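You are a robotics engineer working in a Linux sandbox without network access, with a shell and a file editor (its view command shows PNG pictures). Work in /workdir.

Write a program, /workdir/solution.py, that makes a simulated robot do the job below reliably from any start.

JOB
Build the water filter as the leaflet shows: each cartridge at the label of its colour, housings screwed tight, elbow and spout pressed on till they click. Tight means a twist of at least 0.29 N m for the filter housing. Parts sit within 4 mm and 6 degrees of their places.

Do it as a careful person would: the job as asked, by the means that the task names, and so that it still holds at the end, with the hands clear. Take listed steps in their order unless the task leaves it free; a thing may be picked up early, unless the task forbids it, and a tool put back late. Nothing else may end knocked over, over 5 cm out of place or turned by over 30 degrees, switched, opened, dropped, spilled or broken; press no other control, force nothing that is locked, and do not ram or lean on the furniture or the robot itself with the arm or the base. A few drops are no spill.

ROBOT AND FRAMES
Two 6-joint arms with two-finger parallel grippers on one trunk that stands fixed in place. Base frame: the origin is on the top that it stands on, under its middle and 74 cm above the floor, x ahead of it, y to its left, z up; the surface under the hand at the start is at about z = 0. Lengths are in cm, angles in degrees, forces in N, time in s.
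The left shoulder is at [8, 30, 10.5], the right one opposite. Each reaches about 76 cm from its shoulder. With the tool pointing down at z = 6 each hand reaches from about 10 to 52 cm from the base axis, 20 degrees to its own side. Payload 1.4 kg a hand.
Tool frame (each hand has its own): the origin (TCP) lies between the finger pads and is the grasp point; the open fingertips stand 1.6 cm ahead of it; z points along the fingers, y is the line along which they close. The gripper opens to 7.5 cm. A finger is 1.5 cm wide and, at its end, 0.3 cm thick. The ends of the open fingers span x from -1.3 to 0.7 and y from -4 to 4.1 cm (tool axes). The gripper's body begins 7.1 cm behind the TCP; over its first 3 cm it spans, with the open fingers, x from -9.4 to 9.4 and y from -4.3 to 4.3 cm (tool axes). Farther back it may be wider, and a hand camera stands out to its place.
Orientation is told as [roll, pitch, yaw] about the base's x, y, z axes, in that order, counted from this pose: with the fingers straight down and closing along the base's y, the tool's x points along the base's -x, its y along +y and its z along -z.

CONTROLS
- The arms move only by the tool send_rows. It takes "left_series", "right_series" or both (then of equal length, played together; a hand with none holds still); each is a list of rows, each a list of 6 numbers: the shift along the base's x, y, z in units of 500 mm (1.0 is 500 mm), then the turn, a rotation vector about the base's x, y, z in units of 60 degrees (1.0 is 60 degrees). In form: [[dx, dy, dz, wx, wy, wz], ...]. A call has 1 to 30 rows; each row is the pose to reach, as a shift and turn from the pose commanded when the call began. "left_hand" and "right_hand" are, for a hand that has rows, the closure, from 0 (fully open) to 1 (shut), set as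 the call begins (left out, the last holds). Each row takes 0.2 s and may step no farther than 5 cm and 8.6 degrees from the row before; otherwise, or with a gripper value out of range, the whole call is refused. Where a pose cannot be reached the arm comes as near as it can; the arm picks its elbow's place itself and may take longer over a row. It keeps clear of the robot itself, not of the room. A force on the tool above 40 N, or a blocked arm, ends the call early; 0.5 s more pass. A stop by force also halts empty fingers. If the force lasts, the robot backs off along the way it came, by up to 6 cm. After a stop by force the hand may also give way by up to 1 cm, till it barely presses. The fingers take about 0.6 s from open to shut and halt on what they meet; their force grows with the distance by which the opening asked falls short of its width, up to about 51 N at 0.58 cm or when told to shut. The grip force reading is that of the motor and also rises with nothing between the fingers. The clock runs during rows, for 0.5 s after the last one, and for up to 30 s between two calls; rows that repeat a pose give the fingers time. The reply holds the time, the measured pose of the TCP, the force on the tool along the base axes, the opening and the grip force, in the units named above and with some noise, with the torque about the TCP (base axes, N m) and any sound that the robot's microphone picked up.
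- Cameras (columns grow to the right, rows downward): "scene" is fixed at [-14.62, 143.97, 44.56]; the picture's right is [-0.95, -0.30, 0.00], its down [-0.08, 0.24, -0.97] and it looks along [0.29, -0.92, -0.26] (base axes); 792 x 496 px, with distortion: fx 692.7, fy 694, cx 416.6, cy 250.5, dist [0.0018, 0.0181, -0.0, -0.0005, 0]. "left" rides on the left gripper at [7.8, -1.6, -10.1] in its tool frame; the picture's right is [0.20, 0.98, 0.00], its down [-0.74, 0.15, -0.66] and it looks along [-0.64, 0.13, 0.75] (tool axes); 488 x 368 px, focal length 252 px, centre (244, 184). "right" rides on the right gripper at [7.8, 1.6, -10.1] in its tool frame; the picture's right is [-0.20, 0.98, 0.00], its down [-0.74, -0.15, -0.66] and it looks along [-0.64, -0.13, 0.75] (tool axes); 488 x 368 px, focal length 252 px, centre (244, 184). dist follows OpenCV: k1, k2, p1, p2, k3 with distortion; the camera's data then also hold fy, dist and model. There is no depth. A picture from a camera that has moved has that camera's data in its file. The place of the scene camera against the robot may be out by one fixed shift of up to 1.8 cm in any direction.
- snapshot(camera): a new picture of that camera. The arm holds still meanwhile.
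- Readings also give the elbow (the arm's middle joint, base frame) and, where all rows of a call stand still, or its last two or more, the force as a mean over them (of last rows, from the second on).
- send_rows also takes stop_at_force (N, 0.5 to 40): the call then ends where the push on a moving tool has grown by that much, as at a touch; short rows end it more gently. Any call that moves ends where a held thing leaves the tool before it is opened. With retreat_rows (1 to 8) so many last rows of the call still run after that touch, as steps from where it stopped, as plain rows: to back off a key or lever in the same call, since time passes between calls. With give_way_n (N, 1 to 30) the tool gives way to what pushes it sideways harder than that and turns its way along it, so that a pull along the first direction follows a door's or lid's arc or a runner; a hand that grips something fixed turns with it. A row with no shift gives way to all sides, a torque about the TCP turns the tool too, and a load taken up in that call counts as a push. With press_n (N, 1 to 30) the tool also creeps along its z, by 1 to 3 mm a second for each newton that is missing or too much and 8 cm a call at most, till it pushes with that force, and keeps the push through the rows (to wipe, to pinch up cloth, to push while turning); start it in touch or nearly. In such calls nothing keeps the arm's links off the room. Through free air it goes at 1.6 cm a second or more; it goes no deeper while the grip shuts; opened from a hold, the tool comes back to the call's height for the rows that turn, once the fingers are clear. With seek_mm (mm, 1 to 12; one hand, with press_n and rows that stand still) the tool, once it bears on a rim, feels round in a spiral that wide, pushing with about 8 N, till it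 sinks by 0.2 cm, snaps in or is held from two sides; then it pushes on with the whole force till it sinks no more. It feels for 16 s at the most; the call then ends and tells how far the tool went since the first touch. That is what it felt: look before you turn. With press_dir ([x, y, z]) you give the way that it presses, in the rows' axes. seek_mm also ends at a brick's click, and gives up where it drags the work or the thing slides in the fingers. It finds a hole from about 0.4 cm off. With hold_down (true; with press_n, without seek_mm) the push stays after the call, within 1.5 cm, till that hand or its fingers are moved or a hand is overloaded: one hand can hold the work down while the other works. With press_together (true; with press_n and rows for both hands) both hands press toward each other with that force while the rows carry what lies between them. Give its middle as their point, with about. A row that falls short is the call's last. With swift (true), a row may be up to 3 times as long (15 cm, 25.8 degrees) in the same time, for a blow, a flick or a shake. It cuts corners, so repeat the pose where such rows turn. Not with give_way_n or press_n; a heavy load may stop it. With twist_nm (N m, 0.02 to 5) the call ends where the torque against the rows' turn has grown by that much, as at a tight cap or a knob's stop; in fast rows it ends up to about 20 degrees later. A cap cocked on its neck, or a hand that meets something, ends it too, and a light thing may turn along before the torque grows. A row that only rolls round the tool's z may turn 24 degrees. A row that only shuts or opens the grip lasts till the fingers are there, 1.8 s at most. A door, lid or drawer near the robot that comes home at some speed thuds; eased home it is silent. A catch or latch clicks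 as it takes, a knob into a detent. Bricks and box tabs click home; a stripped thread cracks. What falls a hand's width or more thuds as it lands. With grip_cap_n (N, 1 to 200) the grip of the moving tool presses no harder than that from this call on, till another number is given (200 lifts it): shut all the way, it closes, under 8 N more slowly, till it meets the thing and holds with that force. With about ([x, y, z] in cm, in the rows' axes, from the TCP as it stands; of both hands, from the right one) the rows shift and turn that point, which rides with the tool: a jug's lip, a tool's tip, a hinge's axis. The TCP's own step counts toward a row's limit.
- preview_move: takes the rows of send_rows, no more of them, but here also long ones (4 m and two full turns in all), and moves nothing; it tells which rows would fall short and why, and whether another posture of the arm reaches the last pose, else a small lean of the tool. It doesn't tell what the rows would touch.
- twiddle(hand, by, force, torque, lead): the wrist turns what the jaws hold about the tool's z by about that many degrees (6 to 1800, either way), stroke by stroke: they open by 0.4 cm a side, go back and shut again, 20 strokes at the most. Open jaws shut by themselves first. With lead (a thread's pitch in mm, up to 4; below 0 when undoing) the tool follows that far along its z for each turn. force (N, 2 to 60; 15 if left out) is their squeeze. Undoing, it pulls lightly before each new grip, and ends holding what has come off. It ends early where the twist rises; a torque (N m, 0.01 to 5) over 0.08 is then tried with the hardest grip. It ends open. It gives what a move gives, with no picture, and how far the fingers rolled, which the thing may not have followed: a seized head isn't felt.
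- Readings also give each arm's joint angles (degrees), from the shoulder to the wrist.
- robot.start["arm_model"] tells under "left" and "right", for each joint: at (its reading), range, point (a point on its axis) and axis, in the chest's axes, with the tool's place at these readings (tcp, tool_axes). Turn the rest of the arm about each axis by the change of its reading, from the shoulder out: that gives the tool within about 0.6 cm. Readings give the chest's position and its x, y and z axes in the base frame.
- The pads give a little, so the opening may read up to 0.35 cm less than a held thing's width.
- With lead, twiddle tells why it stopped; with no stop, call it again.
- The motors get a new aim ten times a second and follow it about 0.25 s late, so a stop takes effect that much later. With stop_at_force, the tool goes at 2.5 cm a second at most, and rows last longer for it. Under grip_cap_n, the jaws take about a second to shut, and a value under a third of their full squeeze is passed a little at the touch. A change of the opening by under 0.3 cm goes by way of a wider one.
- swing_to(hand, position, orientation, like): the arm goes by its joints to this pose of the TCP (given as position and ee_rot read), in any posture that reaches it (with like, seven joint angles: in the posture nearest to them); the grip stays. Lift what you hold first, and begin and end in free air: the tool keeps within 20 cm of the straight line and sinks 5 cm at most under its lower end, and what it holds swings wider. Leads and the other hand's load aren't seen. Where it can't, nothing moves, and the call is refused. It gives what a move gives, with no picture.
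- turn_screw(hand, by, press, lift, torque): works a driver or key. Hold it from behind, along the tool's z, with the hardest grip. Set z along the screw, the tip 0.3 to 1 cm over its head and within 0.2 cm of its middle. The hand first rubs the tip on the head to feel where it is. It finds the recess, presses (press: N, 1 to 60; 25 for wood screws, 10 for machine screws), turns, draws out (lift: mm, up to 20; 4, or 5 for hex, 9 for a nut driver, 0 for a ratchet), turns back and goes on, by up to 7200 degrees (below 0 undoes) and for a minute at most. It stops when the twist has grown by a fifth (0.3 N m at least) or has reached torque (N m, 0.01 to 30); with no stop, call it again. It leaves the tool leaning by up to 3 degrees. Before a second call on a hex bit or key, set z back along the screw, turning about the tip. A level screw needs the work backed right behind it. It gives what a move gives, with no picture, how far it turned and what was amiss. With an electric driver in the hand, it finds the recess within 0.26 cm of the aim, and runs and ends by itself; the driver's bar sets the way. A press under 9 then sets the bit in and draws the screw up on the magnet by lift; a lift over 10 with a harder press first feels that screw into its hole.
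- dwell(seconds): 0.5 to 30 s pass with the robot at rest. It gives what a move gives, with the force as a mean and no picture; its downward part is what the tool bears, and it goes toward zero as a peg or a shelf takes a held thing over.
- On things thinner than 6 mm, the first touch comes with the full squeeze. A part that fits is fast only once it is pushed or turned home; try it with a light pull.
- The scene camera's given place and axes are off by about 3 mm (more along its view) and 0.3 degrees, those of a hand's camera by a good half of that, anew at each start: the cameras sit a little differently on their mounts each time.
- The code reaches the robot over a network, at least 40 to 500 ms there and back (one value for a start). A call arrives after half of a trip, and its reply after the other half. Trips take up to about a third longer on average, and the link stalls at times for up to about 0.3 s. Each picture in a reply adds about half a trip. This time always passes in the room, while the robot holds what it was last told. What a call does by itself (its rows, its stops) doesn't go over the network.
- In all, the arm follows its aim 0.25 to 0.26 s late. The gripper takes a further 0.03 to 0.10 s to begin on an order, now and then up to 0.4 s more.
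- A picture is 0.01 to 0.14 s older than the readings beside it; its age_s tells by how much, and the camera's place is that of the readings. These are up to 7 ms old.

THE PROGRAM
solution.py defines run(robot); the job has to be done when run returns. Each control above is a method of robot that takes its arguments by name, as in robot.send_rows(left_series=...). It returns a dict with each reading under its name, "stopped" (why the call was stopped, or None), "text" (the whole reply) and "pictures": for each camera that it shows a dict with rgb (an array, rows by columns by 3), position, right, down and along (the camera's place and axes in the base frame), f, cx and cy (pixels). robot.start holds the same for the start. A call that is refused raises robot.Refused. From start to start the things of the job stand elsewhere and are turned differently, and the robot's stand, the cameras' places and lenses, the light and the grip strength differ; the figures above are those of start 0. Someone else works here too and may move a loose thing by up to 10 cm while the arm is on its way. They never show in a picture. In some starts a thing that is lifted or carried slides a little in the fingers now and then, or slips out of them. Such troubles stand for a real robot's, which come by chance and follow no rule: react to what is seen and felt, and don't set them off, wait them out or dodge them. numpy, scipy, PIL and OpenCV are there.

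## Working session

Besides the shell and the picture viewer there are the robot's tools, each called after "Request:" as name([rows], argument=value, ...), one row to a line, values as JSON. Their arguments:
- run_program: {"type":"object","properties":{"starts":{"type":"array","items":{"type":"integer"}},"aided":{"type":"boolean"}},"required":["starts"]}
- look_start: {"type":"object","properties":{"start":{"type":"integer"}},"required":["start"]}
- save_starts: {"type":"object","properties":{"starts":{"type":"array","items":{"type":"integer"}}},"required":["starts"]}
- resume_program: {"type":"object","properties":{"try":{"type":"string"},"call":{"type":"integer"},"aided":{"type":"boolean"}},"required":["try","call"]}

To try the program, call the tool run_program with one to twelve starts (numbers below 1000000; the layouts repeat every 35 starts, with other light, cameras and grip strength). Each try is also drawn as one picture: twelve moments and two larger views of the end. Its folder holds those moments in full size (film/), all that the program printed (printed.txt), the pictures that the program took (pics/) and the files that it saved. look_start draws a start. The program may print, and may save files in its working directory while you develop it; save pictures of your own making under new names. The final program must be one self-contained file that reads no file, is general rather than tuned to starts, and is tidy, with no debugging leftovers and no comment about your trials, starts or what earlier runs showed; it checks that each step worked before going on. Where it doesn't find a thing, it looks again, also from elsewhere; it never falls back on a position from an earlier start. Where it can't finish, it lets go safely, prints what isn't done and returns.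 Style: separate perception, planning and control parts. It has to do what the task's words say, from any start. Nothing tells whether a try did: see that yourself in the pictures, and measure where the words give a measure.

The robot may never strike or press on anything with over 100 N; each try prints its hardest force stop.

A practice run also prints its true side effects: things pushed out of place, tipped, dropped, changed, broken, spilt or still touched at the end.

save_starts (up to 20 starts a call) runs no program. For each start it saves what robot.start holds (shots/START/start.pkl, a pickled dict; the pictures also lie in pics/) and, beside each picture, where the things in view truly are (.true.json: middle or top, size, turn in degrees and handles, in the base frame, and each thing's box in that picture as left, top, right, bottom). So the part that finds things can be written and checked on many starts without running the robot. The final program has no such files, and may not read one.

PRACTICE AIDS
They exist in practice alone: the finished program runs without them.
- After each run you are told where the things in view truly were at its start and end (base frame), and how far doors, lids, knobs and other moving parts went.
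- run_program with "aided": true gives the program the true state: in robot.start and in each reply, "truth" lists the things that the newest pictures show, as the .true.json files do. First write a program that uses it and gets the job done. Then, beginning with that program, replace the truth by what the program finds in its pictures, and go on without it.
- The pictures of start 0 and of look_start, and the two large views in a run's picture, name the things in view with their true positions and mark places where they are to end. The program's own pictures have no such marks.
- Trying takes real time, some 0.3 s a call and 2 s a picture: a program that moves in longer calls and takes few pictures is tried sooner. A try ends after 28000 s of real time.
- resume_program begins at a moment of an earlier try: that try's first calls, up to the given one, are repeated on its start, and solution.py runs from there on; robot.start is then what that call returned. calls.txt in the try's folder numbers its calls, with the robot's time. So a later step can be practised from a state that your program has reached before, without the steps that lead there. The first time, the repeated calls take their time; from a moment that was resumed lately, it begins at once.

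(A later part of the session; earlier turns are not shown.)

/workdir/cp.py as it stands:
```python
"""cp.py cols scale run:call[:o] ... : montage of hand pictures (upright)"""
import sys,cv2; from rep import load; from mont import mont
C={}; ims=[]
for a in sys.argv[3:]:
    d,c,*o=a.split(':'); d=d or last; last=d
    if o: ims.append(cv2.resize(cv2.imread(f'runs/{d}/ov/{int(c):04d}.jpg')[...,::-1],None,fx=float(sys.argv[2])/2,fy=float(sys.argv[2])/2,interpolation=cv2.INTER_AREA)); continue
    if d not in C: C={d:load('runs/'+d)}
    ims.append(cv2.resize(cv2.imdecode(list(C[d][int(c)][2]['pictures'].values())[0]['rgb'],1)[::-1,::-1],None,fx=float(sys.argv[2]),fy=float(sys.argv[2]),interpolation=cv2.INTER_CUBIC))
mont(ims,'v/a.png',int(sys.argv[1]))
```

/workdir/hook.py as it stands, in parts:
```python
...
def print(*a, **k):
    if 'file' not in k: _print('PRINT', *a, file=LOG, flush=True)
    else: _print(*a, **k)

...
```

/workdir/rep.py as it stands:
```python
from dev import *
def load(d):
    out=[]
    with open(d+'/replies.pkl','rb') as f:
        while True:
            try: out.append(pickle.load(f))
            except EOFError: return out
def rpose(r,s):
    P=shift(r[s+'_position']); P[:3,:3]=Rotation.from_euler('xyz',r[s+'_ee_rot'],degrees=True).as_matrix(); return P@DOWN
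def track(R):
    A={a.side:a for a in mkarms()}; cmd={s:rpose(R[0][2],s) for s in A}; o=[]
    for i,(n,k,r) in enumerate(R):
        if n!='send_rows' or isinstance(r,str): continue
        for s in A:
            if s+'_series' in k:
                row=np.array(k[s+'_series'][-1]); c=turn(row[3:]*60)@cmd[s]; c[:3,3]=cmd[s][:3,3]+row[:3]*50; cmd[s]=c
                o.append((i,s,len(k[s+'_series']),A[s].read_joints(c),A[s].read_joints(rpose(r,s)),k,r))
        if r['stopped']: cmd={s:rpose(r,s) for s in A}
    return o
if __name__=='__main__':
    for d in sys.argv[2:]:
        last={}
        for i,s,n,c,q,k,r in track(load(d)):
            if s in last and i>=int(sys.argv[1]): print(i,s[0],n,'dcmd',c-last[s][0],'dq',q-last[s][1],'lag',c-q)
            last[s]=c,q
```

```bash
cd /workdir && ./ll 019_start11 41 215 | cut -c1-130
```

```text
MOVE seal left tilt -0 cost 0.6 [34.97 19.62 1.68] -> [33.49 4.57 3.89] station 1
#39 t88 r n23 [28.83,-30.2,56.35] F [1.2,2.0,-1.1] w 0.26 0.1 
#40 t93 l n20 {left_hand: 0.01} [35.16,19.52,14.26] F [6.5,-1.5,1.9] w 7.37 0.2 
#41s fit seal sup 0.86 n 82 moved [-0.07 -0.18 0.09] turn 0.0 tilt 0.0 err [-0.09 -0.06 0.07] ttilt 0 [1.4,1.9]
#42 t95 l n9 [35.19,19.39,6.93] F [-0.4,-0.6,2.1] w 7.37 0.0 
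#43s fit seal sup 0.91 n 88 moved [-0.05 -0.07 0.04] turn 0.1 tilt 0.1 err [-0.1 -0.01 0.02] ttilt 0 [1.4,1.9]
#44 t97 l n5 [35.12,19.5,3.33] F [-0.2,0.1,1.7] w 7.37 0.1 
#45 t98 l n3 [34.92,19.52,2.53] F [-1.1,0.7,0.8] w 7.37 0.1 
#46 t100 l n3 {grip_cap_n: 5,left_hand: 1.0} [35.02,19.56,2.44] F [0.1,0.5,1.8] w 5.66 0.8 
#47 t101 l n2 {left_hand: 1.0} [35.0,19.5,2.46] F [2.2,-0.5,0.8] w 4.25 0.0 
#48 t102 l n2 {left_hand: 1.0} [35.01,19.54,2.46] F [1.7,0.0,0.4] w 2.96 4.0 
#49 t103 l n2 {left_hand: 1.0} [35.0,19.52,2.46] F [0.9,-0.4,1.5] w 2.75 6.8 
#50 t104 l n2 {left_hand: 1.0} [35.0,19.52,2.46] F [2.0,-1.4,1.2] w 2.75 7.0 
#51 t105 l n5 [34.98,19.48,4.71] F [1.8,-0.1,-2.0] w 2.75 6.9 
#52s fit seal sup 0.92 n 80 moved [ 0.06 0.02 -0.08] turn 0.7 tilt 0.6 err [-0.07 -0.03 -0. ] ttilt 1 [3.6,4.2]
#53 t109 l n14 [33.65,4.62,8.57] F [5.7,-4.4,1.2] w 2.75 6.8 
#54s fit seal sup 0.93 n 81 moved [ 0.04 -0.01 -0.06] turn 0.6 tilt 0.5 err [-0.07 -0. -0.15] ttilt 1 [7.3,7.9]
 fit manifold sup 0.85 n 386 moved [-0.15 -0.12 -0.02] turn 0.2 tilt 0.3 err [-0.17 0.04 -0.04] ttilt 0 [0.7,7.5]
#55 t111 l n3 [33.53,4.51,7.88] F [-1.6,2.0,0.4] w 5.59 9.4 
#56s fit seal sup 0.93 n 89 moved [-0.1 0.05 0.21] turn 1.2 tilt 1.2 err [-0.16 0.06 0.07] ttilt 1 [6.6,7.2]
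 fit manifold sup 0.86 n 360 moved [-0.1 -0.04 -0.05] turn 0.2 tilt 0.4 err [-0.15 0.08 -0.06] ttilt 0 [0.7,7.5]
#57 t112 l n3 [33.61,4.43,7.09] F [2.3,-2.2,0.4] w 5.71 5.8 
#58s fit seal sup 0.91 n 87 moved [-0. 0. 0.01] turn 0.4 tilt 1.1 err [-0.06 0.08 0.09] ttilt 0 [5.8,6.4]
 fit manifold sup 0.89 n 367 moved [-0.01 -0.01 0.01] turn 0.1 tilt 0.4 err [-0.06 0.1 -0.01] ttilt 0 [0.7,7.5]
 rel before [ 0.02 -0.03 2.04] [0. 0.]
#59 t114 l n4 S15 [33.65,4.47,6.6] F [2.8,-3.6,1.8] w 5.71 6.3 
#60 t115 l n3 S15 [33.57,4.56,5.72] F [-3.5,2.6,-0.9] w 5.71 6.1 
#61s fit seal sup 0.66 n 64 moved [ 0.07 -0.02 -0.05] turn 0.8 tilt 0.8 err [-0.02 0.18 -0.02] ttilt 3 [4.4,5.2]
#62 t116 l n2 S15 [33.6,4.52,5.69] F [3.5,-4.0,1.5] w 5.71 6.3 
 SLIDE seal True [-0.04 0.06 0.61]
#63 t118 l n3 {left_hand: 0.01} [33.57,4.43,5.7] F [2.7,-3.7,1.4] w 7.43 0.1 
#64 t120 l n5 [33.65,4.48,10.64] F [-3.7,1.1,-1.1] w 7.43 0.1 
#65s fit manifold sup 0.89 n 335 moved [ 0.06 0.1 -0.02] turn 0.2 tilt 0.4 err [ 0. 0.21 -0.04] ttilt 0 [0.7,7.5]
 fit seal sup 0.93 n 48 moved [-0.03 -0.02 0. ] turn 1.3 tilt 0.9 err [-0.04 0.18 -0.07] ttilt 0 [3.9,4.4]
 SITS seal True [ 0.02 -0.03 0. 1.13 -0.64 -0. ]
=== ADVANCE seal 2 call 65 cpu 13
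 mem 246 MB wall 3
MOVE seal left tilt 10 cost 1.2 [25.49 19.59 1.69] -> [33.5 -3.8 3.86] station 2
#66 t124 l n17 {left_hand: 0.01} [24.01,20.45,14.41] F [2.0,-1.2,2.6] w 7.43 0.0 
#67s fit seal sup 0.91 n 87 moved [0.01 0.01 0.16] turn 0.2 tilt 0.1 err [0. 0.1 0.14] ttilt 0 [1.4,1.9]
#68 t126 l n9 [25.1,19.86,6.83] F [-1.0,0.2,1.4] w 7.43 0.0 
#69s fit seal sup 0.92 n 88 moved [-0.03 0.03 0.11] turn 0.1 tilt 0.2 err [-0.03 0.12 0.12] ttilt 0 [1.4,1.9]
#70 t128 l n6 [25.56,19.61,3.29] F [-0.5,-0.7,1.5] w 7.43 0.0 
#71 t130 l n3 [25.8,19.59,2.68] F [-0.6,0.9,2.0] w 7.43 0.2 
#72 t131 l n3 {grip_cap_n: 5,left_hand: 1.0} [25.78,19.61,2.56] F [-0.6,-0.4,1.0] w 6.18 0.0 
#73 t132 l n2 {left_hand: 1.0} [25.78,19.62,2.56] F [0.0,-0.8,0.4] w 4.89 0.6 
#74 t133 l n2 {left_hand: 1.0} [25.78,19.62,2.56] F [-1.1,-0.3,0.7] w 3.47 0.7 
#75 t134 l n2 {left_hand: 1.0} [25.76,19.6,2.56] F [0.6,-1.0,0.8] w 2.77 5.8 
#76 t135 l n2 {left_hand: 1.0} [25.76,19.6,2.56] F [0.9,-0.2,1.7] w 2.77 5.9 
#77 t136 l n5 [25.82,19.6,5.05] F [0.5,-0.3,-2.5] w 2.77 6.2 
#78s fit seal sup 0.94 n 83 moved [ 0.05 0.01 -0.07] turn 0.3 tilt 0.4 err [0.08 0.08 0.13] ttilt 0 [3.9,4.4]
#79 t140 l n16 [33.79,-3.9,9.07] F [3.1,-3.5,1.3] w 2.77 6.1 
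#80s fit seal sup 0.96 n 85 moved [ 0.03 -0.02 -0.05] turn 0.5 tilt 1.0 err [-0.11 -0.02 -0.12] ttilt 1 [7.5,8.1]
 fit manifold sup 0.88 n 310 moved [-0.07 -0.08 -0.05] turn 0.2 tilt 0.2 err [-0.11 0.04 -0.07] ttilt 0 [0.7,7.5]
#81 t142 l n3 [33.71,-4.07,7.94] F [2.1,-1.5,0.5] w 5.6 31.7 
#82s fit seal sup 0.93 n 89 moved [-0.08 0.07 0.12] turn 0.8 tilt 1.0 err [-0.14 0.1 -0.02] ttilt 1 [6.4,7.0]
 fit manifold sup 0.89 n 280 moved [-0.06 -0.04 -0.04] turn 0.2 tilt 0.3 err [-0.11 0.07 -0.07] ttilt 0 [0.7,7.5]
#83 t143 l n3 [33.72,-4.23,7.34] F [2.7,-4.0,1.4] w 5.76 8.1 
#84s fit seal sup 0.93 n 89 moved [-0. 0. 0.01] turn 0.3 tilt 0.6 err [-0.02 0.23 -0.01] ttilt 0 [5.8,6.4]
 fit manifold sup 0.89 n 267 moved [ 0.09 0.06 -0.03] turn 0.1 tilt 0.3 err [ 0.04 0.17 -0.06] ttilt 0 [0.7,7.5]
 rel before [ 0.13 -0.17 1.99] [0. 0.]
#85 t145 l n3 S15 [33.78,-4.2,7.07] F [2.3,-5.2,1.6] w 5.76 8.1 
#86 t146 l n3 S15 [33.84,-4.05,6.13] F [-1.2,0.0,0.2] w 5.76 8.6 
#87s fit seal sup 0.67 n 64 moved [ 0.03 -0.01 -0. ] turn 1.8 tilt 1.9 err [ 0.04 0.19 -0.01] ttilt 3 [4.5,5.4]
#88 t148 l n4 S15 [33.84,-4.04,5.86] F [3.0,-4.2,1.4] w 5.76 7.9 
 SLIDE seal True [-0.02 0.02 0.53]
#89 t149 l n3 {left_hand: 0.01} [33.81,-4.07,5.86] F [-0.8,-0.9,-0.9] w 7.43 0.1 
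#90 t151 l n5 [33.2,-3.23,10.46] F [-2.4,3.3,-3.6] w 7.43 0.1 
#91s fit manifold sup 0.92 n 261 moved [ 0.12 0.06 -0.02] turn 0.2 tilt 0.2 err [ 0.07 0.17 -0.05] ttilt 0 [0.7,7.5]
 fit seal sup 0.95 n 50 moved [-0.02 0. 0. ] turn 0.4 tilt 0.3 err [ 0.05 0.17 -0.1 ] ttilt 0 [3.9,4.4]
 SITS seal True [-0. -0.02 0. 0.38 -0.16 -0. ]
=== ADVANCE seal 1 call 91 cpu 14
 mem 246 MB wall 4
MOVE seal left tilt 20 cost 2.3 [44.46 19.6 1.66] -> [ 33.57 -12.24 3.85] station 3
#92 t155 l n16 {left_hand: 0.01} [40.64,20.24,13.8] F [4.7,-1.5,2.5] w 7.43 0.1 
#93s fit seal sup 0.94 n 90 moved [0.06 0.06 0.09] turn 0.1 tilt 0.1 err [0.02 0.16 0.04] ttilt 0 [1.4,1.9]
#94 t157 l n8 [43.33,19.95,6.97] F [-1.2,-0.3,1.9] w 7.43 0.0 
#95s fit seal sup 0.93 n 90 moved [-0.04 0.02 -0.01] turn 0.1 tilt 0.1 err [-0.06 0.14 -0.05] ttilt 0 [1.4,1.9]
#96 t159 l n5 [44.55,19.64,3.48] F [-0.6,0.7,1.4] w 7.43 0.1 
#97 t160 l n3 [44.72,19.64,2.82] F [-0.3,0.1,1.9] w 7.43 0.1 
#98 t161 l n2 [44.64,19.61,2.67] F [-1.3,0.1,0.6] w 7.43 0.0 
#99 t162 l n3 {grip_cap_n: 5,left_hand: 1.0} [44.63,19.59,2.64] F [-1.4,0.9,0.3] w 5.96 0.0 
#100 t163 l n2 {left_hand: 1.0} [44.63,19.59,2.63] F [-3.5,0.2,0.6] w 4.59 0.3 
#101 t164 l n2 {left_hand: 1.0} [44.57,19.53,2.67] F [2.8,-0.4,0.4] w 3.08 1.5 
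#102 t165 l n2 {left_hand: 1.0} [44.57,19.5,2.66] F [-3.2,1.4,-0.3] w 2.67 8.4 
#103 t166 l n2 {left_hand: 1.0} [44.58,19.5,2.66] F [-3.2,1.0,0.0] w 2.67 7.6 
#104 t168 l n5 [44.49,19.54,4.78] F [-0.7,0.2,-2.8] w 2.67 8.4 
#105s fit seal sup 0.94 n 83 moved [ 0.13 0.02 -0.12] turn 1.3 tilt 1.3 err [ 0.15 0.08 -0.04] ttilt 1 [3.5,4.0]
#106 t172 l n20 [33.64,-12.3,9.23] F [3.5,-5.2,1.8] w 2.67 8.1 
#107s fit seal sup 0.94 n 84 moved [ 0.02 -0.03 -0.03] turn 0.7 tilt 1.0 err [-0.07 -0.01 -0.25] ttilt 1 [7.3,8.0]
 fit manifold sup 0.88 n 181 moved [-0.07 -0.05 -0.06] turn 0.2 tilt 0.3 err [-0.11 0.07 -0.09] ttilt 0 [0.7,7.5]
#108 t174 l n4 [33.47,-12.29,7.98] F [6.6,-9.4,2.6] w 5.44 30.7 
#109 t175 l n2 [33.43,-12.31,8.52] F [-3.2,6.8,-3.5] w 5.65 7.9 
#110s fit seal sup 0.93 n 90 moved [-0.1 0.15 0.14] turn 1.8 tilt 1.7 err [-0.15 0.14 -0.11] ttilt 2 [6.6,7.3]
 fit manifold sup 0.85 n 182 moved [-0.05 -0.04 -0.04] turn 0.2 tilt 0.3 err [-0.1 0.07 -0.08] ttilt 0 [0.7,7.5]
#111 t176 l n3 [33.47,-12.59,8.02] F [-2.3,1.5,0.9] w 5.65 8.0 
#112 t177 l n2 [33.5,-12.53,7.57] F [-2.8,2.6,-0.5] w 5.65 8.5 
#113s fit seal sup 0.91 n 87 moved [-0.04 0.05 0.05] turn 0.5 tilt 0.6 err [ 0.07 0.25 -0.1 ] ttilt 0 [5.8,6.3]
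 fit manifold sup 0.82 n 173 moved [ 0.13 0.09 -0.05] turn 0.2 tilt 0.4 err [ 0.08 0.2 -0.09] ttilt 0 [0.7,7.5]
 rel before [ 0.14 -0.32 1.95] [0. 0.]
#114 t179 l n3 S15 [33.75,-12.41,7.22] F [4.2,-8.0,2.3] w 5.65 8.5 
#115 t180 l n3 S15 [33.73,-12.39,7.14] F [0.7,-1.2,2.9] w 5.65 8.4 
#116s fit seal sup 0.88 n 84 moved [ 0.01 -0.02 -0.01] turn 0.9 tilt 0.8 err [ 0.01 0.25 -0.12] ttilt 1 [5.4,6.0]
#117 t181 l n4 [33.75,-12.41,8.67] F [-2.7,2.4,-1.8] w 5.65 8.2 
#118s fit seal sup 0.94 n 90 moved [-0.01 0.01 -0. ] turn 0.2 tilt 0.8 err [ 0.02 0.31 -0.1 ] ttilt 0 [6.9,7.5]
 SLIDE seal False [ 0.04 -0.07 1.53]
 rel before [ 0.07 -0.08 3.06] [0.19 0.19]
#119 t183 l n4 [33.91,-12.5,7.92] F [3.2,-6.0,1.0] w 5.65 8.2 
#120 t184 l n2 [34.0,-12.54,7.51] F [1.4,-2.5,0.7] w 5.65 8.5 
#121 t185 l n3 S15 [34.0,-12.55,7.4] F [2.9,-5.8,3.4] w 5.65 8.0 
#122 t186 l n3 S15 [33.98,-12.54,7.26] F [0.2,-1.6,3.0] w 5.65 8.2 
#123s fit seal sup 0.90 n 85 moved [0. 0. 0.02] turn 3.7 tilt 3.1 err [ 0.08 0.27 -0.08] ttilt 3 [5.4,6.2]
#124 t188 l n4 [34.04,-12.51,8.46] F [-6.7,7.6,-2.6] w 5.65 8.1 
#125s fit seal sup 0.95 n 91 moved [-0.01 0.01 0.01] turn 0.1 tilt 3.1 err [ 0.03 0.3 -0.07] ttilt 3 [6.6,7.4]
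 SLIDE seal False [0.21 0.19 1.67]
 rel before [0.17 0.23 2.88] [0.04 0.12]
#126 t190 l n6 [33.83,-12.26,7.23] F [2.8,-4.5,0.8] w 5.65 8.0 
#127 t191 l n2 [33.8,-12.29,7.24] F [2.8,-2.9,0.1] w 5.65 8.1 
#128 t192 l n3 S15 [33.84,-12.24,7.22] F [-0.4,-0.4,0.3] w 5.65 7.9 
#129 t194 l n3 S15 [33.74,-12.3,6.91] F [-2.1,1.9,1.0] w 5.64 4.6 
#130s fit seal sup 0.74 n 71 moved [-0.02 0.03 0.05] turn 4.6 tilt 4.7 err [-0.05 0.29 -0.04] ttilt 4 [5.1,6.0]
#131 t195 l n4 [33.8,-12.39,8.45] F [-1.7,2.3,-2.1] w 5.64 5.2 
#132s fit seal sup 0.95 n 91 moved [-0. 0. -0.] turn 0.1 tilt 4.5 err [-0.01 0.18 -0. ] ttilt 4 [6.6,7.5]
 SLIDE seal False [-0.02 -0.05 1.41]
 rel before [ 0.08 -0.01 2.95] [0.39 0.34]
#133 t197 l n6 [34.07,-12.62,7.4] F [2.5,-2.6,0.0] w 5.64 4.7 
#134 t198 l n3 S15 [34.08,-12.62,7.13] F [1.0,-2.9,0.4] w 5.64 4.9 
#135 t200 l n3 S15 [34.03,-12.62,6.76] F [1.0,-1.8,2.1] w 5.64 4.3 
#136s fit seal sup 0.31 n 30 moved [ 0.16 -0.34 -0.02] turn 7.0 tilt 7.2 err [ 0.15 -0.05 -0.19] ttilt 19 [4.2,6.7]
#137 t201 l n4 [33.98,-12.67,8.08] F [-3.5,4.2,-1.8] w 5.64 4.3 
#138s fit seal sup 0.35 n 33 moved [-0.65 0.48 0.1 ] turn 10.6 tilt 10.9 err [-0.71 0.7 -0.05] ttilt 19 [5.5,8.0]
 SLIDE seal False [0.37 0.29 1.29]
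 rel before [0.43 0.22 2.61] [0.53 0.45]
#139 t202 l n2 [34.19,-12.82,8.01] F [0.3,-0.5,1.8] w 5.64 4.3 
#140 t203 l n2 [34.19,-12.8,7.81] F [-0.1,-1.3,1.1] w 5.64 4.6 
#141 t204 l n3 S15 [34.25,-12.68,7.25] F [-2.6,3.8,0.6] w 5.64 4.4 
#142 t206 l n3 S15 [34.13,-12.87,6.86] F [2.7,-4.1,3.3] w 5.64 5.1 
#143s fit seal sup 0.28 n 26 moved [ 0.21 -0.27 0.03] turn 4.7 tilt 4.5 err [ 0.1 -0.13 -0.14] ttilt 19 [4.4,6.8]
#144 t207 l n4 [34.14,-12.93,8.49] F [1.8,-3.8,1.0] w 5.64 5.3 
#145s fit seal sup 0.35 n 33 moved [-0.44 0.77 0.14] turn 10.9 tilt 10.8 err [-0.54 0.92 0.09] ttilt 19 [5.9,8.3]
 SLIDE seal False [0.63 0.39 1.38]
 rel before [0.7 0.38 3.01] [0.45 0.39]
#146 t209 l n3 [34.15,-12.6,7.48] F [3.0,-6.1,2.0] w 5.64 3.7 
```

```bash
cd /workdir && for s in 20 7 1; do echo == $s; grep -B0 "SLIDE\|rel before" runs/019_start$s/log.txt | paste - - | sed 's/  */ /g; s/rel before//' | awk '/False/{print; f=1; next} f{print; f=0}'; done; grep -n "MOVE seal" runs/019_start20/log.txt runs/018_start17/log.txt; ./ll 019_start20 170 196 | cut -c1-130
```

```text
== 20
 SLIDE seal False [0.02 0.03 1.2 ]	  [0.1 0.09 2.64] [ 0.01 -0.35]
--	 SLIDE seal False [-0.06 -0.37 1.16]
  [-0.06 -0.27 2.91] [ 0.07 -0.32]	--
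 SLIDE cap False [-0.02 -0.56 0.57]	  [-0.05 -0.74 1.34] [-0.01 -0.03]
--	 SLIDE cap False [-0.04 -0.58 0.6 ]
  [-0.07 -0.64 1.3 ] [-0.01 -0.01]	--
 SLIDE cap False [-0.08 -0.68 0.64]	  [-0.06 -0.65 1.34] [0.01 0.01]
--	 SLIDE cap False [-0.1 -0.47 0.6 ]
  [-0.12 -0.46 1.28] [0.02 0.01]	--
 SLIDE housing False [-0.06 -0.14 0.93]	  [ 0. -0.1 10.56] [0.04 0.11]
--	 SLIDE housing False [-0.08 -0.05 0.9 ]
  [-0.05 0.17 10.64] [0.11 0.17]	--
 SLIDE housing False [0.05 0.13 0.9 ]	  [ 0.06 0.13 10.8 ] [0.14 0.07]
--	 SLIDE housing False [-0.08 -0.04 0.9 ]
  [-0.11 0. 10.71] [0.21 0.04]	--
 SLIDE housing False [0.19 0.09 0.96]	  [ 0.18 0.07 10.7 ] [ 0.19 -0.03]
--	 SLIDE housing False [0.11 0.14 0.88]
  [ 0.14 0.24 10.66] [ 0.19 -0.06]	--
 SLIDE housing False [0.14 0.1 0.84]	  [ 0.12 0.06 10.62] [ 0.18 -0.13]
--	 SLIDE housing False [0.26 0.11 0.49]
  [ 0.21 0.01 10.75] [ 0.16 -0.15]	--
 SLIDE housing False [ 0.09 -0.04 1.02]	--
  [-0.02 0.04 10.48] [-0.04 0.15]	--
 SLIDE elbow False [ 0.35 -0.03 1.49]	  [-0.46 -0.13 1.62] [-0.09 0.01]
--	 SLIDE elbow False [-0.04 -0.04 1.2 ]
  [0.34 0.01 2.2 ] [0.02 0.02]	--
 SLIDE elbow False [0.12 0.07 1.09]	  [0.29 0.01 2.26] [ 0.45 -0.04]
--	 SLIDE elbow False [0.36 0.11 1.18]
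  [0.62 0.18 2.32] [ 0.51 -0.08]	--
 SLIDE elbow False [0.55 0.07 1.16]	  [0.85 0.05 2.13] [ 0.53 -0.16]
--	 SLIDE elbow True [ 1.24 0.08 -0.44]
== 7
 SLIDE elbow False [0.08 0.08 1.59]	  [0.08 0.15 2.19] [-0.15 -0.05]
--	 SLIDE elbow False [-0.15 -0.09 1.33]
  [-0.28 -0.1 2.02] [0.29 0.03]	--
 SLIDE elbow False [ 0.4 -0. 1.6]	  [0.35 0.05 2.09] [ 0.01 -0.04]
--	 SLIDE elbow False [ 0.12 -0.09 1.56]
  [ 0.08 -0.2 1.88] [-0.15 0.04]	--
 SLIDE elbow False [0.02 0.18 1.54]	  [0.04 0.34 2.23] [0.17 0.06]
--	 SLIDE elbow False [0.27 0. 1.58]
  [0.32 0.07 2.09] [-0.2 0.02]	--
 SLIDE elbow False [-0.05 -0.03 1.56]	  [-0.1 -0.18 2.05] [-0.4 0. ]
--	 SLIDE elbow True [-0.09 -0.09 0.01]
== 1
 SLIDE washer False [-0. -0.09 1.81]	  [-0.11 -0.05 2.95] [0.05 0.12]
--	 SLIDE washer False [0.21 0.32 1.34]
  [0.21 0.26 2.71] [0.3 0.43]	--
 SLIDE washer False [0.28 0.47 1.74]	  [0.27 0.5 3.05] [0.04 0.06]
--	 SLIDE washer False [0.09 0.08 1.61]
  [0.05 0.16 3. ] [-0.19 -0.23]	--
 SLIDE spout False [-0.06 -0.1 1.51]	  [ 0.03 -0.01 2.52] [0.02 0.18]
--	 SLIDE spout False [-0.02 0.23 1.45]
  [-0.01 0.27 2.38] [0.02 0.1 ]	--
 SLIDE spout False [0.02 0.05 1.48]	  [-0.03 0.03 2.27] [-0.01 0.39]
--	 SLIDE spout True [ 0.08 1.27 -0.03]
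runs/019_start20/log.txt:42:MOVE seal left tilt -0 cost 0.6 [25.56 39.4   1.68] -> [30.73  9.35  3.9 ] station 1
runs/019_start20/log.txt:87:MOVE seal left tilt -0 cost 0.6 [35.   39.42  1.66] -> [30.91 17.82  3.93] station 2
runs/019_start20/log.txt:131:MOVE seal left tilt -0 cost 0.6 [44.5  39.42  1.65] -> [31.05 26.3   3.88] station 3
runs/018_start17/log.txt:43:MOVE seal right tilt -0 cost 0.9 [25.35  9.52  1.68] -> [33.35 -5.63  3.88] station 1
runs/018_start17/log.txt:85:MOVE seal right tilt -0 cost 1.8 [34.85  9.51  1.67] -> [ 33.32 -14.06   3.88] station 2
runs/018_start17/log.txt:131:MOVE seal right tilt 30 cost 2.7 [44.34  9.51  1.66] -> [ 33.3  -22.49   3.89] station 3
#117 t208 l n2 S15 [31.78,26.24,6.75] F [-0.2,1.0,2.0] w 5.81 7.5 
#118 t209 l n3 S15 [31.79,26.18,6.44] F [-0.4,1.0,2.7] w 5.81 7.4 
#119s fit seal sup 0.67 n 64 moved [-0.02 0.02 -0.07] turn 25.5 tilt 25.3 err [ 0.04 -0.04 0.03] ttilt 26 [3.8,6.9]
#120 t211 l n4 [31.75,26.19,8.12] F [0.3,0.9,-1.9] w 5.81 6.7 
#121s fit seal sup 0.92 n 88 moved [-0.05 0. 0.07] turn 0.3 tilt 25.8 err [-0.05 -0.03 0.08] ttilt 26 [5.4,8.5]
 SLIDE seal False [-0.06 -0.37 1.16]
 rel before [-0.06 -0.27 2.91] [ 0.07 -0.32]
#122 t215 l n13 [31.48,26.42,7.49] F [3.0,-0.3,0.0] w 5.81 7.0 
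#123 t217 l n3 S15 [31.48,26.42,6.93] F [-0.8,-0.6,2.3] w 5.81 7.2 
#124 t218 l n3 S15 [31.61,26.24,6.46] F [-0.9,-0.4,2.9] w 5.81 6.7 
#125s fit seal sup 0.41 n 39 moved [-0.59 0.16 0.1 ] turn 5.6 tilt 6.0 err [-0.91 0.14 0.05] ttilt 25 [3.9,6.9]
#126 t220 l n3 S15 [31.59,26.19,6.36] F [-0.2,0.4,5.3] w 5.81 7.4 
 SLIDE seal True [-0.1 -0.43 1.05]
#127 t221 l n3 {left_hand: 0.01} [31.64,26.19,6.17] F [0.4,0.5,2.2] w 7.47 0.0 
#128 t223 l n6 [29.35,26.63,10.62] F [0.9,-0.9,-1.9] w 7.47 0.1 
#129s fit manifold sup 0.80 n 169 moved [-0.12 0.04 0.07] turn 0.4 tilt 0.1 err [-0.08 -0.01 0.09] ttilt 0 [0.7,7.5]
 fit seal sup 0.54 n 30 moved [0.13 0.01 0.23] turn 2.4 tilt 2.3 err [-0.61 0.08 -0.94] ttilt 26 [3.9,6.9]
 SITS seal True [ 0.01 -0.13 0.23 -0.56 -2.32 0. ]
=== ADVANCE washer 3 call 129 cpu 16
 mem 261 MB wall 6
MOVE washer left tilt -0 cost 0.6 [45. 23.44 1.64] -> [30.69 9.39 5.78] station 1
#130 t228 l n18 {left_hand: 0.41} [45.31,23.58,11.63] F [-4.1,0.1,-1.6] w 4.38 0.1 
#131s
```

```bash
cd /workdir && n=$(grep -n "SLIDE cap False" runs/019_start20/log.txt | head -1 | cut -d: -f1); grep -n "MOVE cap" runs/019_start20/log.txt; W=230 ./ll 019_start20 $((n-24)) $((n+8)); n=$(grep -n "SLIDE cap False" runs/019_start20/log.txt | tail -1 | cut -d: -f1); ./ll 019_start20 $((n+1)) $((n+16))
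```

```text
439:MOVE cap left tilt 18 cost 2.2 [11.16 -2.48  0.91] -> [30.8   9.26 13.45] station 1
483:MOVE cap left tilt 9 cost 2.3 [20.06  7.13  1.73] -> [31.01 17.82 13.45] station 2
522:MOVE cap left tilt 45 cost 5.2 [ 40.86 -23.56   1.61] -> [31.23 26.07 13.45] station 3
 fit manifold sup 0.91 n 136 moved [-0.04 0.01 0.07] turn 0.3 tilt 0.1 err [ 0.05 -0.07 0.11] ttilt 0 [0.7,7.5]
#329 t518 l n8 [30.8,26.52,18.53] F [2.2,-0.1,3.1] w 4.49 16.2 
#330s fit cap sup 0.73 n 43 moved [ 0.1 -0.02 -0.02] turn 1.0 tilt 1.0 err [ 0.07 -0.04 0.01] ttilt 1 [16.2,18.1]
 fit manifold sup 1.00 n 2 moved [-0. -0. -0.] turn 0.0 tilt 0.2 err [ 0.09 -0.08 0.04] ttilt 0 [0.7,7.5]
 fit black cartridge sup 0.97 n 23 moved [-0.18 0.1 -0. ] turn 0.2 tilt 0.2 err [-0.14 0.04 0.07] ttilt 0 [6.2,14.2]
 fit orange cartridge sup 0.80 n 97 moved [-0.12 0.04 -0.1 ] turn 1.2 tilt 1.2 err [ 0.01 -0.06 -0.04] ttilt 1 [6.1,14.2]
 fit cap sup 0.92 n 60 moved [-0.02 -0.03 -0.02] turn 1.6 tilt 1.7 err [ 0.01 -0.07 -0.02] ttilt 0 [13.5,15.3]
 fit cap sup 0.97 n 16 moved [-0.03 0.03 0.01] turn 0.3 tilt 0.3 err [-0.09 -0.03 0.12] ttilt 0 [13.4,15.2]
 fit cream cartridge sup 0.99 n 14 moved [ 0.04 0.03 -0. ] turn 0.1 tilt 0.1 err [ 0.08 -0.03 0.17] ttilt 0 [6.1,14.1]
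#331 t520 l n3 [30.65,26.51,17.46] F [1.1,0.7,1.0] w 4.49 16.3 
#332s fit cap sup 0.74 n 43 moved [ 0.04 -0. -0.01] turn 0.7 tilt 0.5 err [ 0.05 -0.15 0.02] ttilt 2 [15.2,17.1]
 fit manifold sup 0.94 n 27 moved [-0.11 -0.05 -0. ] turn 0.1 tilt 0.2 err [-0.02 -0.12 0.04] ttilt 0 [0.7,7.5]
#333 t522 l n2 [30.69,26.37,16.61] F [0.8,0.7,0.7] w 4.49 16.4 
#334s fit cap sup 0.80 n 47 moved [ 0.02 0. -0. ] turn 0.3 tilt 0.7 err [ 0.1 -0.08 -0.03] ttilt 3 [14.3,16.3]
 fit manifold sup 0.89 n 56 moved [-0.11 -0.05 0.01] turn 0.1 tilt 0.2 err [-0.01 -0.13 0.05] ttilt 0 [0.7,7.5]
 rel before [0.06 0.02 0.92] [0. 0.]
#335 t524 l n3 S15 [30.78,26.31,16.42] F [0.2,-0.1,1.5] w 4.49 16.6 
#336 t525 l n3 S15 [31.19,26.29,16.25] F [0.5,-1.4,4.1] w 4.49 16.2 
#337 t526 l n3 [31.37,26.26,17.02] F [-1.1,-0.2,-2.6] w 4.49 16.4 
#338s fit cap sup 0.79 n 47 moved [ 0.02 -0.01 -0.01] turn 0.5 tilt 2.0 err [ 0.14 -0.1 -0.01] ttilt 0 [14.8,16.6]
 SLIDE cap False [-0.02 -0.56 0.57]
 rel before [-0.05 -0.74 1.34] [-0.01 -0.03]
#339 t528 l n3 [30.87,26.28,16.7] F [-1.3,1.0,-4.0] w 4.49 16.9 
#340 t530 l n2 [30.74,26.34,16.84] F [1.0,-0.3,-1.8] w 4.49 16.5 
#341 t531 l n3 S15 [30.64,26.3,16.42] F [2.1,-0.9,1.9] w 4.49 16.4 
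#342 t532 l n3 S15 [31.21,26.27,16.29] F [2.1,-1.9,3.7] w 4.49 16.2 
#343 t534 l n3 [31.27,26.23,17.0] F [-1.6,0.0,-2.4] w 4.49 16.8 
#344s fit cap sup 0.75 n 44 moved [ 0.01 0. -0.01] turn 0.2 tilt 1.6 err [ 0.13 -0.03 -0.04] ttilt 1 [14.7,16.6]
 rel before [-0.12 -0.46 1.28] [0.02 0.01]
#355 t548 l n3 [30.73,26.31,16.8] F [-0.1,0.8,-2.6] w 4.49 16.5 
#356 t549 l n3 S15 [30.63,26.43,16.45] F [0.6,0.2,1.2] w 4.49 16.5 
#357 t550 l n3 S15 [30.79,26.31,15.97] F [0.0,0.3,0.5] w 4.49 17.2 
#358 t552 l n2 S15 [30.82,26.35,15.7] F [1.4,-0.5,3.0] w 4.49 17.2 
 SLIDE cap True [ 0.03 -0.16 -0.01]
#359 t553 l n3 {left_hand: 0.17} [30.82,26.32,15.69] F [0.8,-0.1,0.4] w 6.15 0.0 
#360 t555 l n6 [27.49,27.15,19.39] F [0.8,-0.4,-0.5] w 6.15 0.0 
#361s fit manifold sup 0.87 n 49 moved [-0.05 -0.01 0.03] turn 0.2 tilt 0.2 err [ 0.05 -0.08 0.07] ttilt 0 [0.7,7.5]
 fit cap sup 0.92 n 44 moved [ 0.06 -0.03 -0. ] turn 1.4 tilt 1.2 err [ 0.1 -0.02 -0.03] ttilt 1 [13.4,15.3]
 SITS cap True [-0.03 -0.06 -0. -1.16 -0.73 -0. ]
=== ADVANCE housing 3 call 361 cpu 29
 mem 261 MB wall 13
MOVE housing left tilt 35 cost 2.1 [ 25.27 -19.25 6.41] -> [30.79 9.32 5.13] station 1
#362 t559 l n14 {left_hand: 0.02} [22.77,-12.81,21.41] F [-1.7,6.6,-5.1] w 7.25 0.0 
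```

```bash
cd /workdir && for d in runs/019_start*; do echo $d $(grep "SETTLE" $d/log.txt | awk '{print $3"/"$5}' | tr '\n' ' '); done; ./ll 019_start10 700 735
```

```text
runs/019_start1
runs/019_start10
runs/019_start11 0.29/0.13 0.34/0.12 0.30/0.15 0.30/0.13 0.40/0.13 0.51/0.13
runs/019_start13
runs/019_start15
runs/019_start16
runs/019_start2
runs/019_start20
runs/019_start21
runs/019_start24
runs/019_start5
runs/019_start7 0.25/0.15
 fit cap sup 0.98 n 35 moved [-0.31 0.84 -0.17] turn 0.6 tilt 0.6 err [ 0.11 -0.2 -0.04] ttilt 1 [13.1,15.0]
 fit housing sup 0.75 n 79 moved [-0.03 -0.62 0.34] turn 0.6 tilt 1.8 err [ 0.07 -0. 0.25] ttilt 1 [4.2,15.8]
 SITS housing False [ 0.04 0.61 -0.31 0.32 0.49 -0. ]
=== ADVANCE housing 3 call 430 cpu 31
 mem 245 MB wall 20
MOVE housing right tilt 35 cost 2.3 [23.57 12. 10.25] -> [23.76 12.57 4.86] station 1
#431 t694 l n19 [28.79,30.25,56.17] F [0.3,-1.7,1.2] w 7.01 0.0 
#432 t698 r n19 {right_hand: 0.02} [21.49,4.83,24.7] F [-0.7,-0.4,-0.3] w 7.3 0.2 
#433s fit housing sup 0.63 n 55 moved [-0.08 0.28 -0.28] turn 1.6 tilt 2.1 err [-0.01 0.12 -0.03] ttilt 1 [4.2,15.8]
#434 t701 r n9 [22.48,9.17,18.03] F [0.4,-0.5,1.6] w 7.3 0.1 
#435s fit housing sup 0.69 n 63 moved [-0.13 -0.22 0.07] turn 0.6 tilt 1.5 err [-0.11 -0.08 0.07] ttilt 1 [4.2,15.8]
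#436 t703 r n5 [23.07,10.99,15.09] F [-3.1,-4.7,-1.1] w 7.3 0.1 
#437 t704 r n3 [23.05,11.36,14.36] F [-0.3,-2.2,0.4] w 7.3 0.1 
#438 t705 r n2 [23.2,11.53,14.47] F [-2.6,-3.9,-1.9] w 7.3 0.0 
#439 t706 r n2 [23.3,11.49,14.52] F [-0.9,-2.1,0.1] w 7.3 0.0 
#440 t707 r n2 [23.23,11.46,14.5] F [-1.5,-2.7,-1.5] w 7.3 0.1 
#441 t708 r n3 {grip_cap_n: 200,right_hand: 1.0} [23.23,11.47,14.5] F [0.5,-1.8,0.1] w 5.45 50.3 
#442 t709 r n2 {right_hand: 1.0} [23.23,11.48,14.5] F [0.1,-1.8,0.7] w 5.45 49.9 
#443 t711 r n5 [23.32,11.43,14.63] F [-1.1,-2.1,-9.3] w 5.45 49.7 
#444s fit housing sup 0.68 n 69 moved [0.09 0.41 0.01] turn 2.7 tilt 1.6 err [ 0.03 -0.13 0.21] ttilt 1 [4.2,15.8]
#445 t716 r n19 [13.5,4.19,19.72] F [6.7,5.2,1.3] w 5.49 49.6 
PRINT Trying again: the right arm has met something.
#446 t720 r n16 [19.04,-5.66,43.53] F [-1.6,-0.4,-22.5] w 5.54 49.7 
#447 t724 r n15 [24.62,8.19,16.6] F [9.1,1.4,1.5] w 5.45 49.7 
PRINT Trying again: the right arm has met something.
#448 t728 r n12 [23.65,8.1,16.0] F [7.9,1.7,-2.4] w 5.42 49.9 
PRINT Trying again: the right arm has met something.
#449 t737 r n22 [24.45,8.79,16.29] F [9.2,2.8,-1.6] w 5.48 50.0 
PRINT Trying again: the right arm has met something.
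#450 t742 r n12 [23.85,8.83,15.6] F [7.3,3.2,-2.5] w 5.48 50.0 
PRINT Trying again: the right arm has met something.
#451 t746 r n17 [24.26,8.55,16.19] F [9.2,1.4,-1.2] w 5.48 50.1 
PRINT Trying again: the right arm has met something.
```

```bash
cd /workdir && n=$(grep -n "SITS housing" runs/019_start10/log.txt | head -1 | cut -d: -f1); ./ll 019_start10 $((n-3)) $((n+16)) | cut -c1-140; echo ...; T=1 ./ll 019_start10 672 700 | cut -c1-190; python - <<'EOF'
from rep import *
R=load('runs/019_start10')
last=None
for i,(n,k,r) in enumerate(R):
    if n=='snapshot':
        for t in r.get('truth',[]):
            if 'manifold' in t['name'] and (t['centre'],t['yaw'],t['tilt'])!=last: last=(t['centre'],t['yaw'],t['tilt']); print(i,last,end='; ')
EOF
python cp.py 3 1.3 019_start10:430:o :433:o :444:o
```

```text
#371s fit manifold sup 0.97 n 55 moved [ 0.04 -0.09 0.02] turn 0.3 tilt 1.1 err [ 0.09 -0.12 0.15] ttilt 1 [0.0,7.6]
 fit housing sup 0.68 n 61 moved [0.06 0.06 0.11] turn 0.8 tilt 1.6 err [ 0.2 -0.12 0.08] ttilt 1 [5.0,16.6]
 SITS housing True [-0.06 -0.06 0.11 -0.76 0.24 -0. ]
=== ADVANCE housing 3 call 371 cpu 29
 mem 245 MB wall 13
#372 t546 r n18 [28.38,-30.1,56.7] F [1.2,-1.6,3.4] w 7.3 0.0 
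#373 t551 l n19 {left_hand: 0.06} [22.73,12.66,19.16] F [-1.3,2.7,-2.6] w 7.06 0.0 
#374s fit manifold sup 0.98 n 64 moved [-0.04 -0.03 0.01] turn 0.3 tilt 1.2 err [ 0.02 -0.06 0.14] ttilt 1 [0.0,7.6]
 fit housing sup 0.73 n 75 moved [ 0.03 -0.03 0.22] turn 0.5 tilt 1.7 err [ 0.06 -0.07 0.19] ttilt 1 [5.0,16.6]
 SITS housing True [-0.04 0.03 0.22 0.3 0.45 0. ]
#375 t553 l n5 [23.07,12.15,15.15] F [1.6,-1.5,2.3] w 7.06 0.0 
#376 t556 l n15 [23.33,11.79,15.18] F [-2.6,1.6,-1.8] w 7.06 0.2 
#377 t558 l n3 {grip_cap_n: 200,left_hand: 1.0} [23.26,11.73,15.2] F [-0.9,1.7,-0.1] w 5.5 49.4 
#378 t559 l n2 {left_hand: 1.0} [23.26,11.73,15.2] F [-1.2,1.2,0.0] w 5.5 49.6 
#379 t565 l n25 {twist_nm: 0.4} [23.49,12.56,15.0] F [0.1,1.9,1.6] w 5.5 49.3 
#380 t566 l n2 {left_hand: 0.06} [23.52,12.63,14.99] F [-0.8,0.2,-1.0] w 7.0 0.0 
#381 t572 l n27 [23.42,11.72,15.12] F [-2.0,2.0,-2.8] w 7.0 0.1 
#382 t573 l n3 {grip_cap_n: 200,left_hand: 1.0} [23.38,11.77,15.12] F [-1.2,-0.2,0.7] w 5.49 49.3 
...
#410 t656 l n2 {left_hand: 1.0} [23.58,11.59,14.63] F [-1.2,0.0,0.7] T [-0.21,-0.17,0.03] w 5.53 50.0 
#411 t661 l n19 {twist_nm: 0.4} [23.12,11.96,14.56] F [0.3,-0.8,-0.3] T [-0.11,-0.04,-0.05] w 5.53 49.9 stopped in row 19 (left hand): the torque grew by the amount asked
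#412 t662 l n4 [23.11,11.95,14.56] F [-0.5,-1.5,1.1] T [0.19,-0.13,0.09] w 5.53 49.4 
#413 t663 l n4 [23.11,11.95,14.56] F [-2.2,0.0,-0.4] T [0.2,-0.22,0.36] w 5.53 49.5 
#414 t665 l n4 [23.0,11.91,14.52] F [-3.0,-1.8,0.7] T [0.5,-0.45,0.34] w 5.53 49.9 
#415 t666 l n4 [22.85,11.81,14.53] F [-2.9,-2.7,0.0] T [0.44,-0.47,0.39] w 5.53 49.4 
#416 t668 l n4 [22.84,11.82,14.54] F [-3.6,-1.6,-0.7] T [0.42,-0.59,0.52] w 5.53 49.3 
#417 t669 l n4 [22.83,11.83,14.54] F [-4.8,-2.2,-0.2] T [0.4,-0.62,0.61] w 5.53 49.5 
#418 t670 l n4 [22.74,11.82,14.56] F [-5.1,-2.0,-0.3] T [0.39,-0.58,0.57] w 5.53 49.8 
#419 t672 l n2 {left_hand: 0.06} [22.75,11.8,14.57] F [-1.3,0.3,-1.1] T [0.0,0.03,0.03] w 7.04 0.1 
#420 t675 l n15 [23.33,11.8,14.57] F [-2.3,3.6,-3.6] T [-0.08,0.03,-0.03] w 7.04 0.1 
#421 t676 l n3 {grip_cap_n: 200,left_hand: 1.0} [23.57,11.66,14.59] F [-1.3,-0.1,0.7] T [0.21,0.09,0.04] w 5.53 50.1 
#422 t677 l n2 {left_hand: 1.0} [23.57,11.66,14.59] F [-0.7,0.5,-0.7] T [0.23,0.15,0.11] w 5.53 50.1 
#423 t678 l n19 {twist_nm: 0.4} [23.51,11.58,14.6] F [0.5,-0.5,0.2] T [0.15,0.17,-0.13] w 5.53 50.2 stopped in row 3 (left hand): the torque grew by the amount asked; CM
#424 t680 l n4 [23.52,11.61,14.6] F [-0.5,-0.7,0.2] T [0.28,0.18,0.16] w 5.53 50.1 
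#425 t681 l n4 [23.51,11.6,14.6] F [0.4,-1.5,0.8] T [0.35,0.31,0.47] w 5.53 49.7 
#426 t683 l n4 [23.47,11.55,14.61] F [-0.3,-3.3,0.9] T [0.37,0.37,0.78] w 5.53 50.0 
#427 t684 l n2 {left_hand: 0.06} [23.44,11.67,14.61] F [-2.7,2.2,-3.1] T [0.0,-0.01,-0.05] w 7.01 0.0 
#428 t687 l n15 [23.24,11.91,14.69] F [0.3,0.8,-1.9] T [-0.08,-0.01,0.03] w 7.01 0.1 
#429 t689 l n5 [22.66,12.66,18.49] F [0.1,-0.6,-1.2] T [-0.02,-0.02,-0.01] w 7.01 0.1 
#430s fit manifold sup 0.19 n 9 moved [ 0.35 -0.68 0.03] turn 0.8 tilt 1.2 err [ 0.71 -1.61 0.16] ttilt 1 [0.0,7.6]
 fit housing sup 0.75 n 80 moved [-0.27 -0.68 0.13] turn 0.6 tilt 1.8 err [ 0.07 -0.01 0.25] ttilt 1 [4.2,15.8]
 fit cap sup 0.98 n 35 moved [-0.31 0.84 -0.17] turn 0.6 tilt 0.6 err [ 0.11 -0.2 -0.04] ttilt 1 [13.1,15.0]
1 ([15.6, 12.4, 3.8], -178.0, 1); 430 ([15.3, 13.3, 3.8], 171.0, 1); 457 ([16.7, 10.8, 4.2], 172.0, 3); 
```

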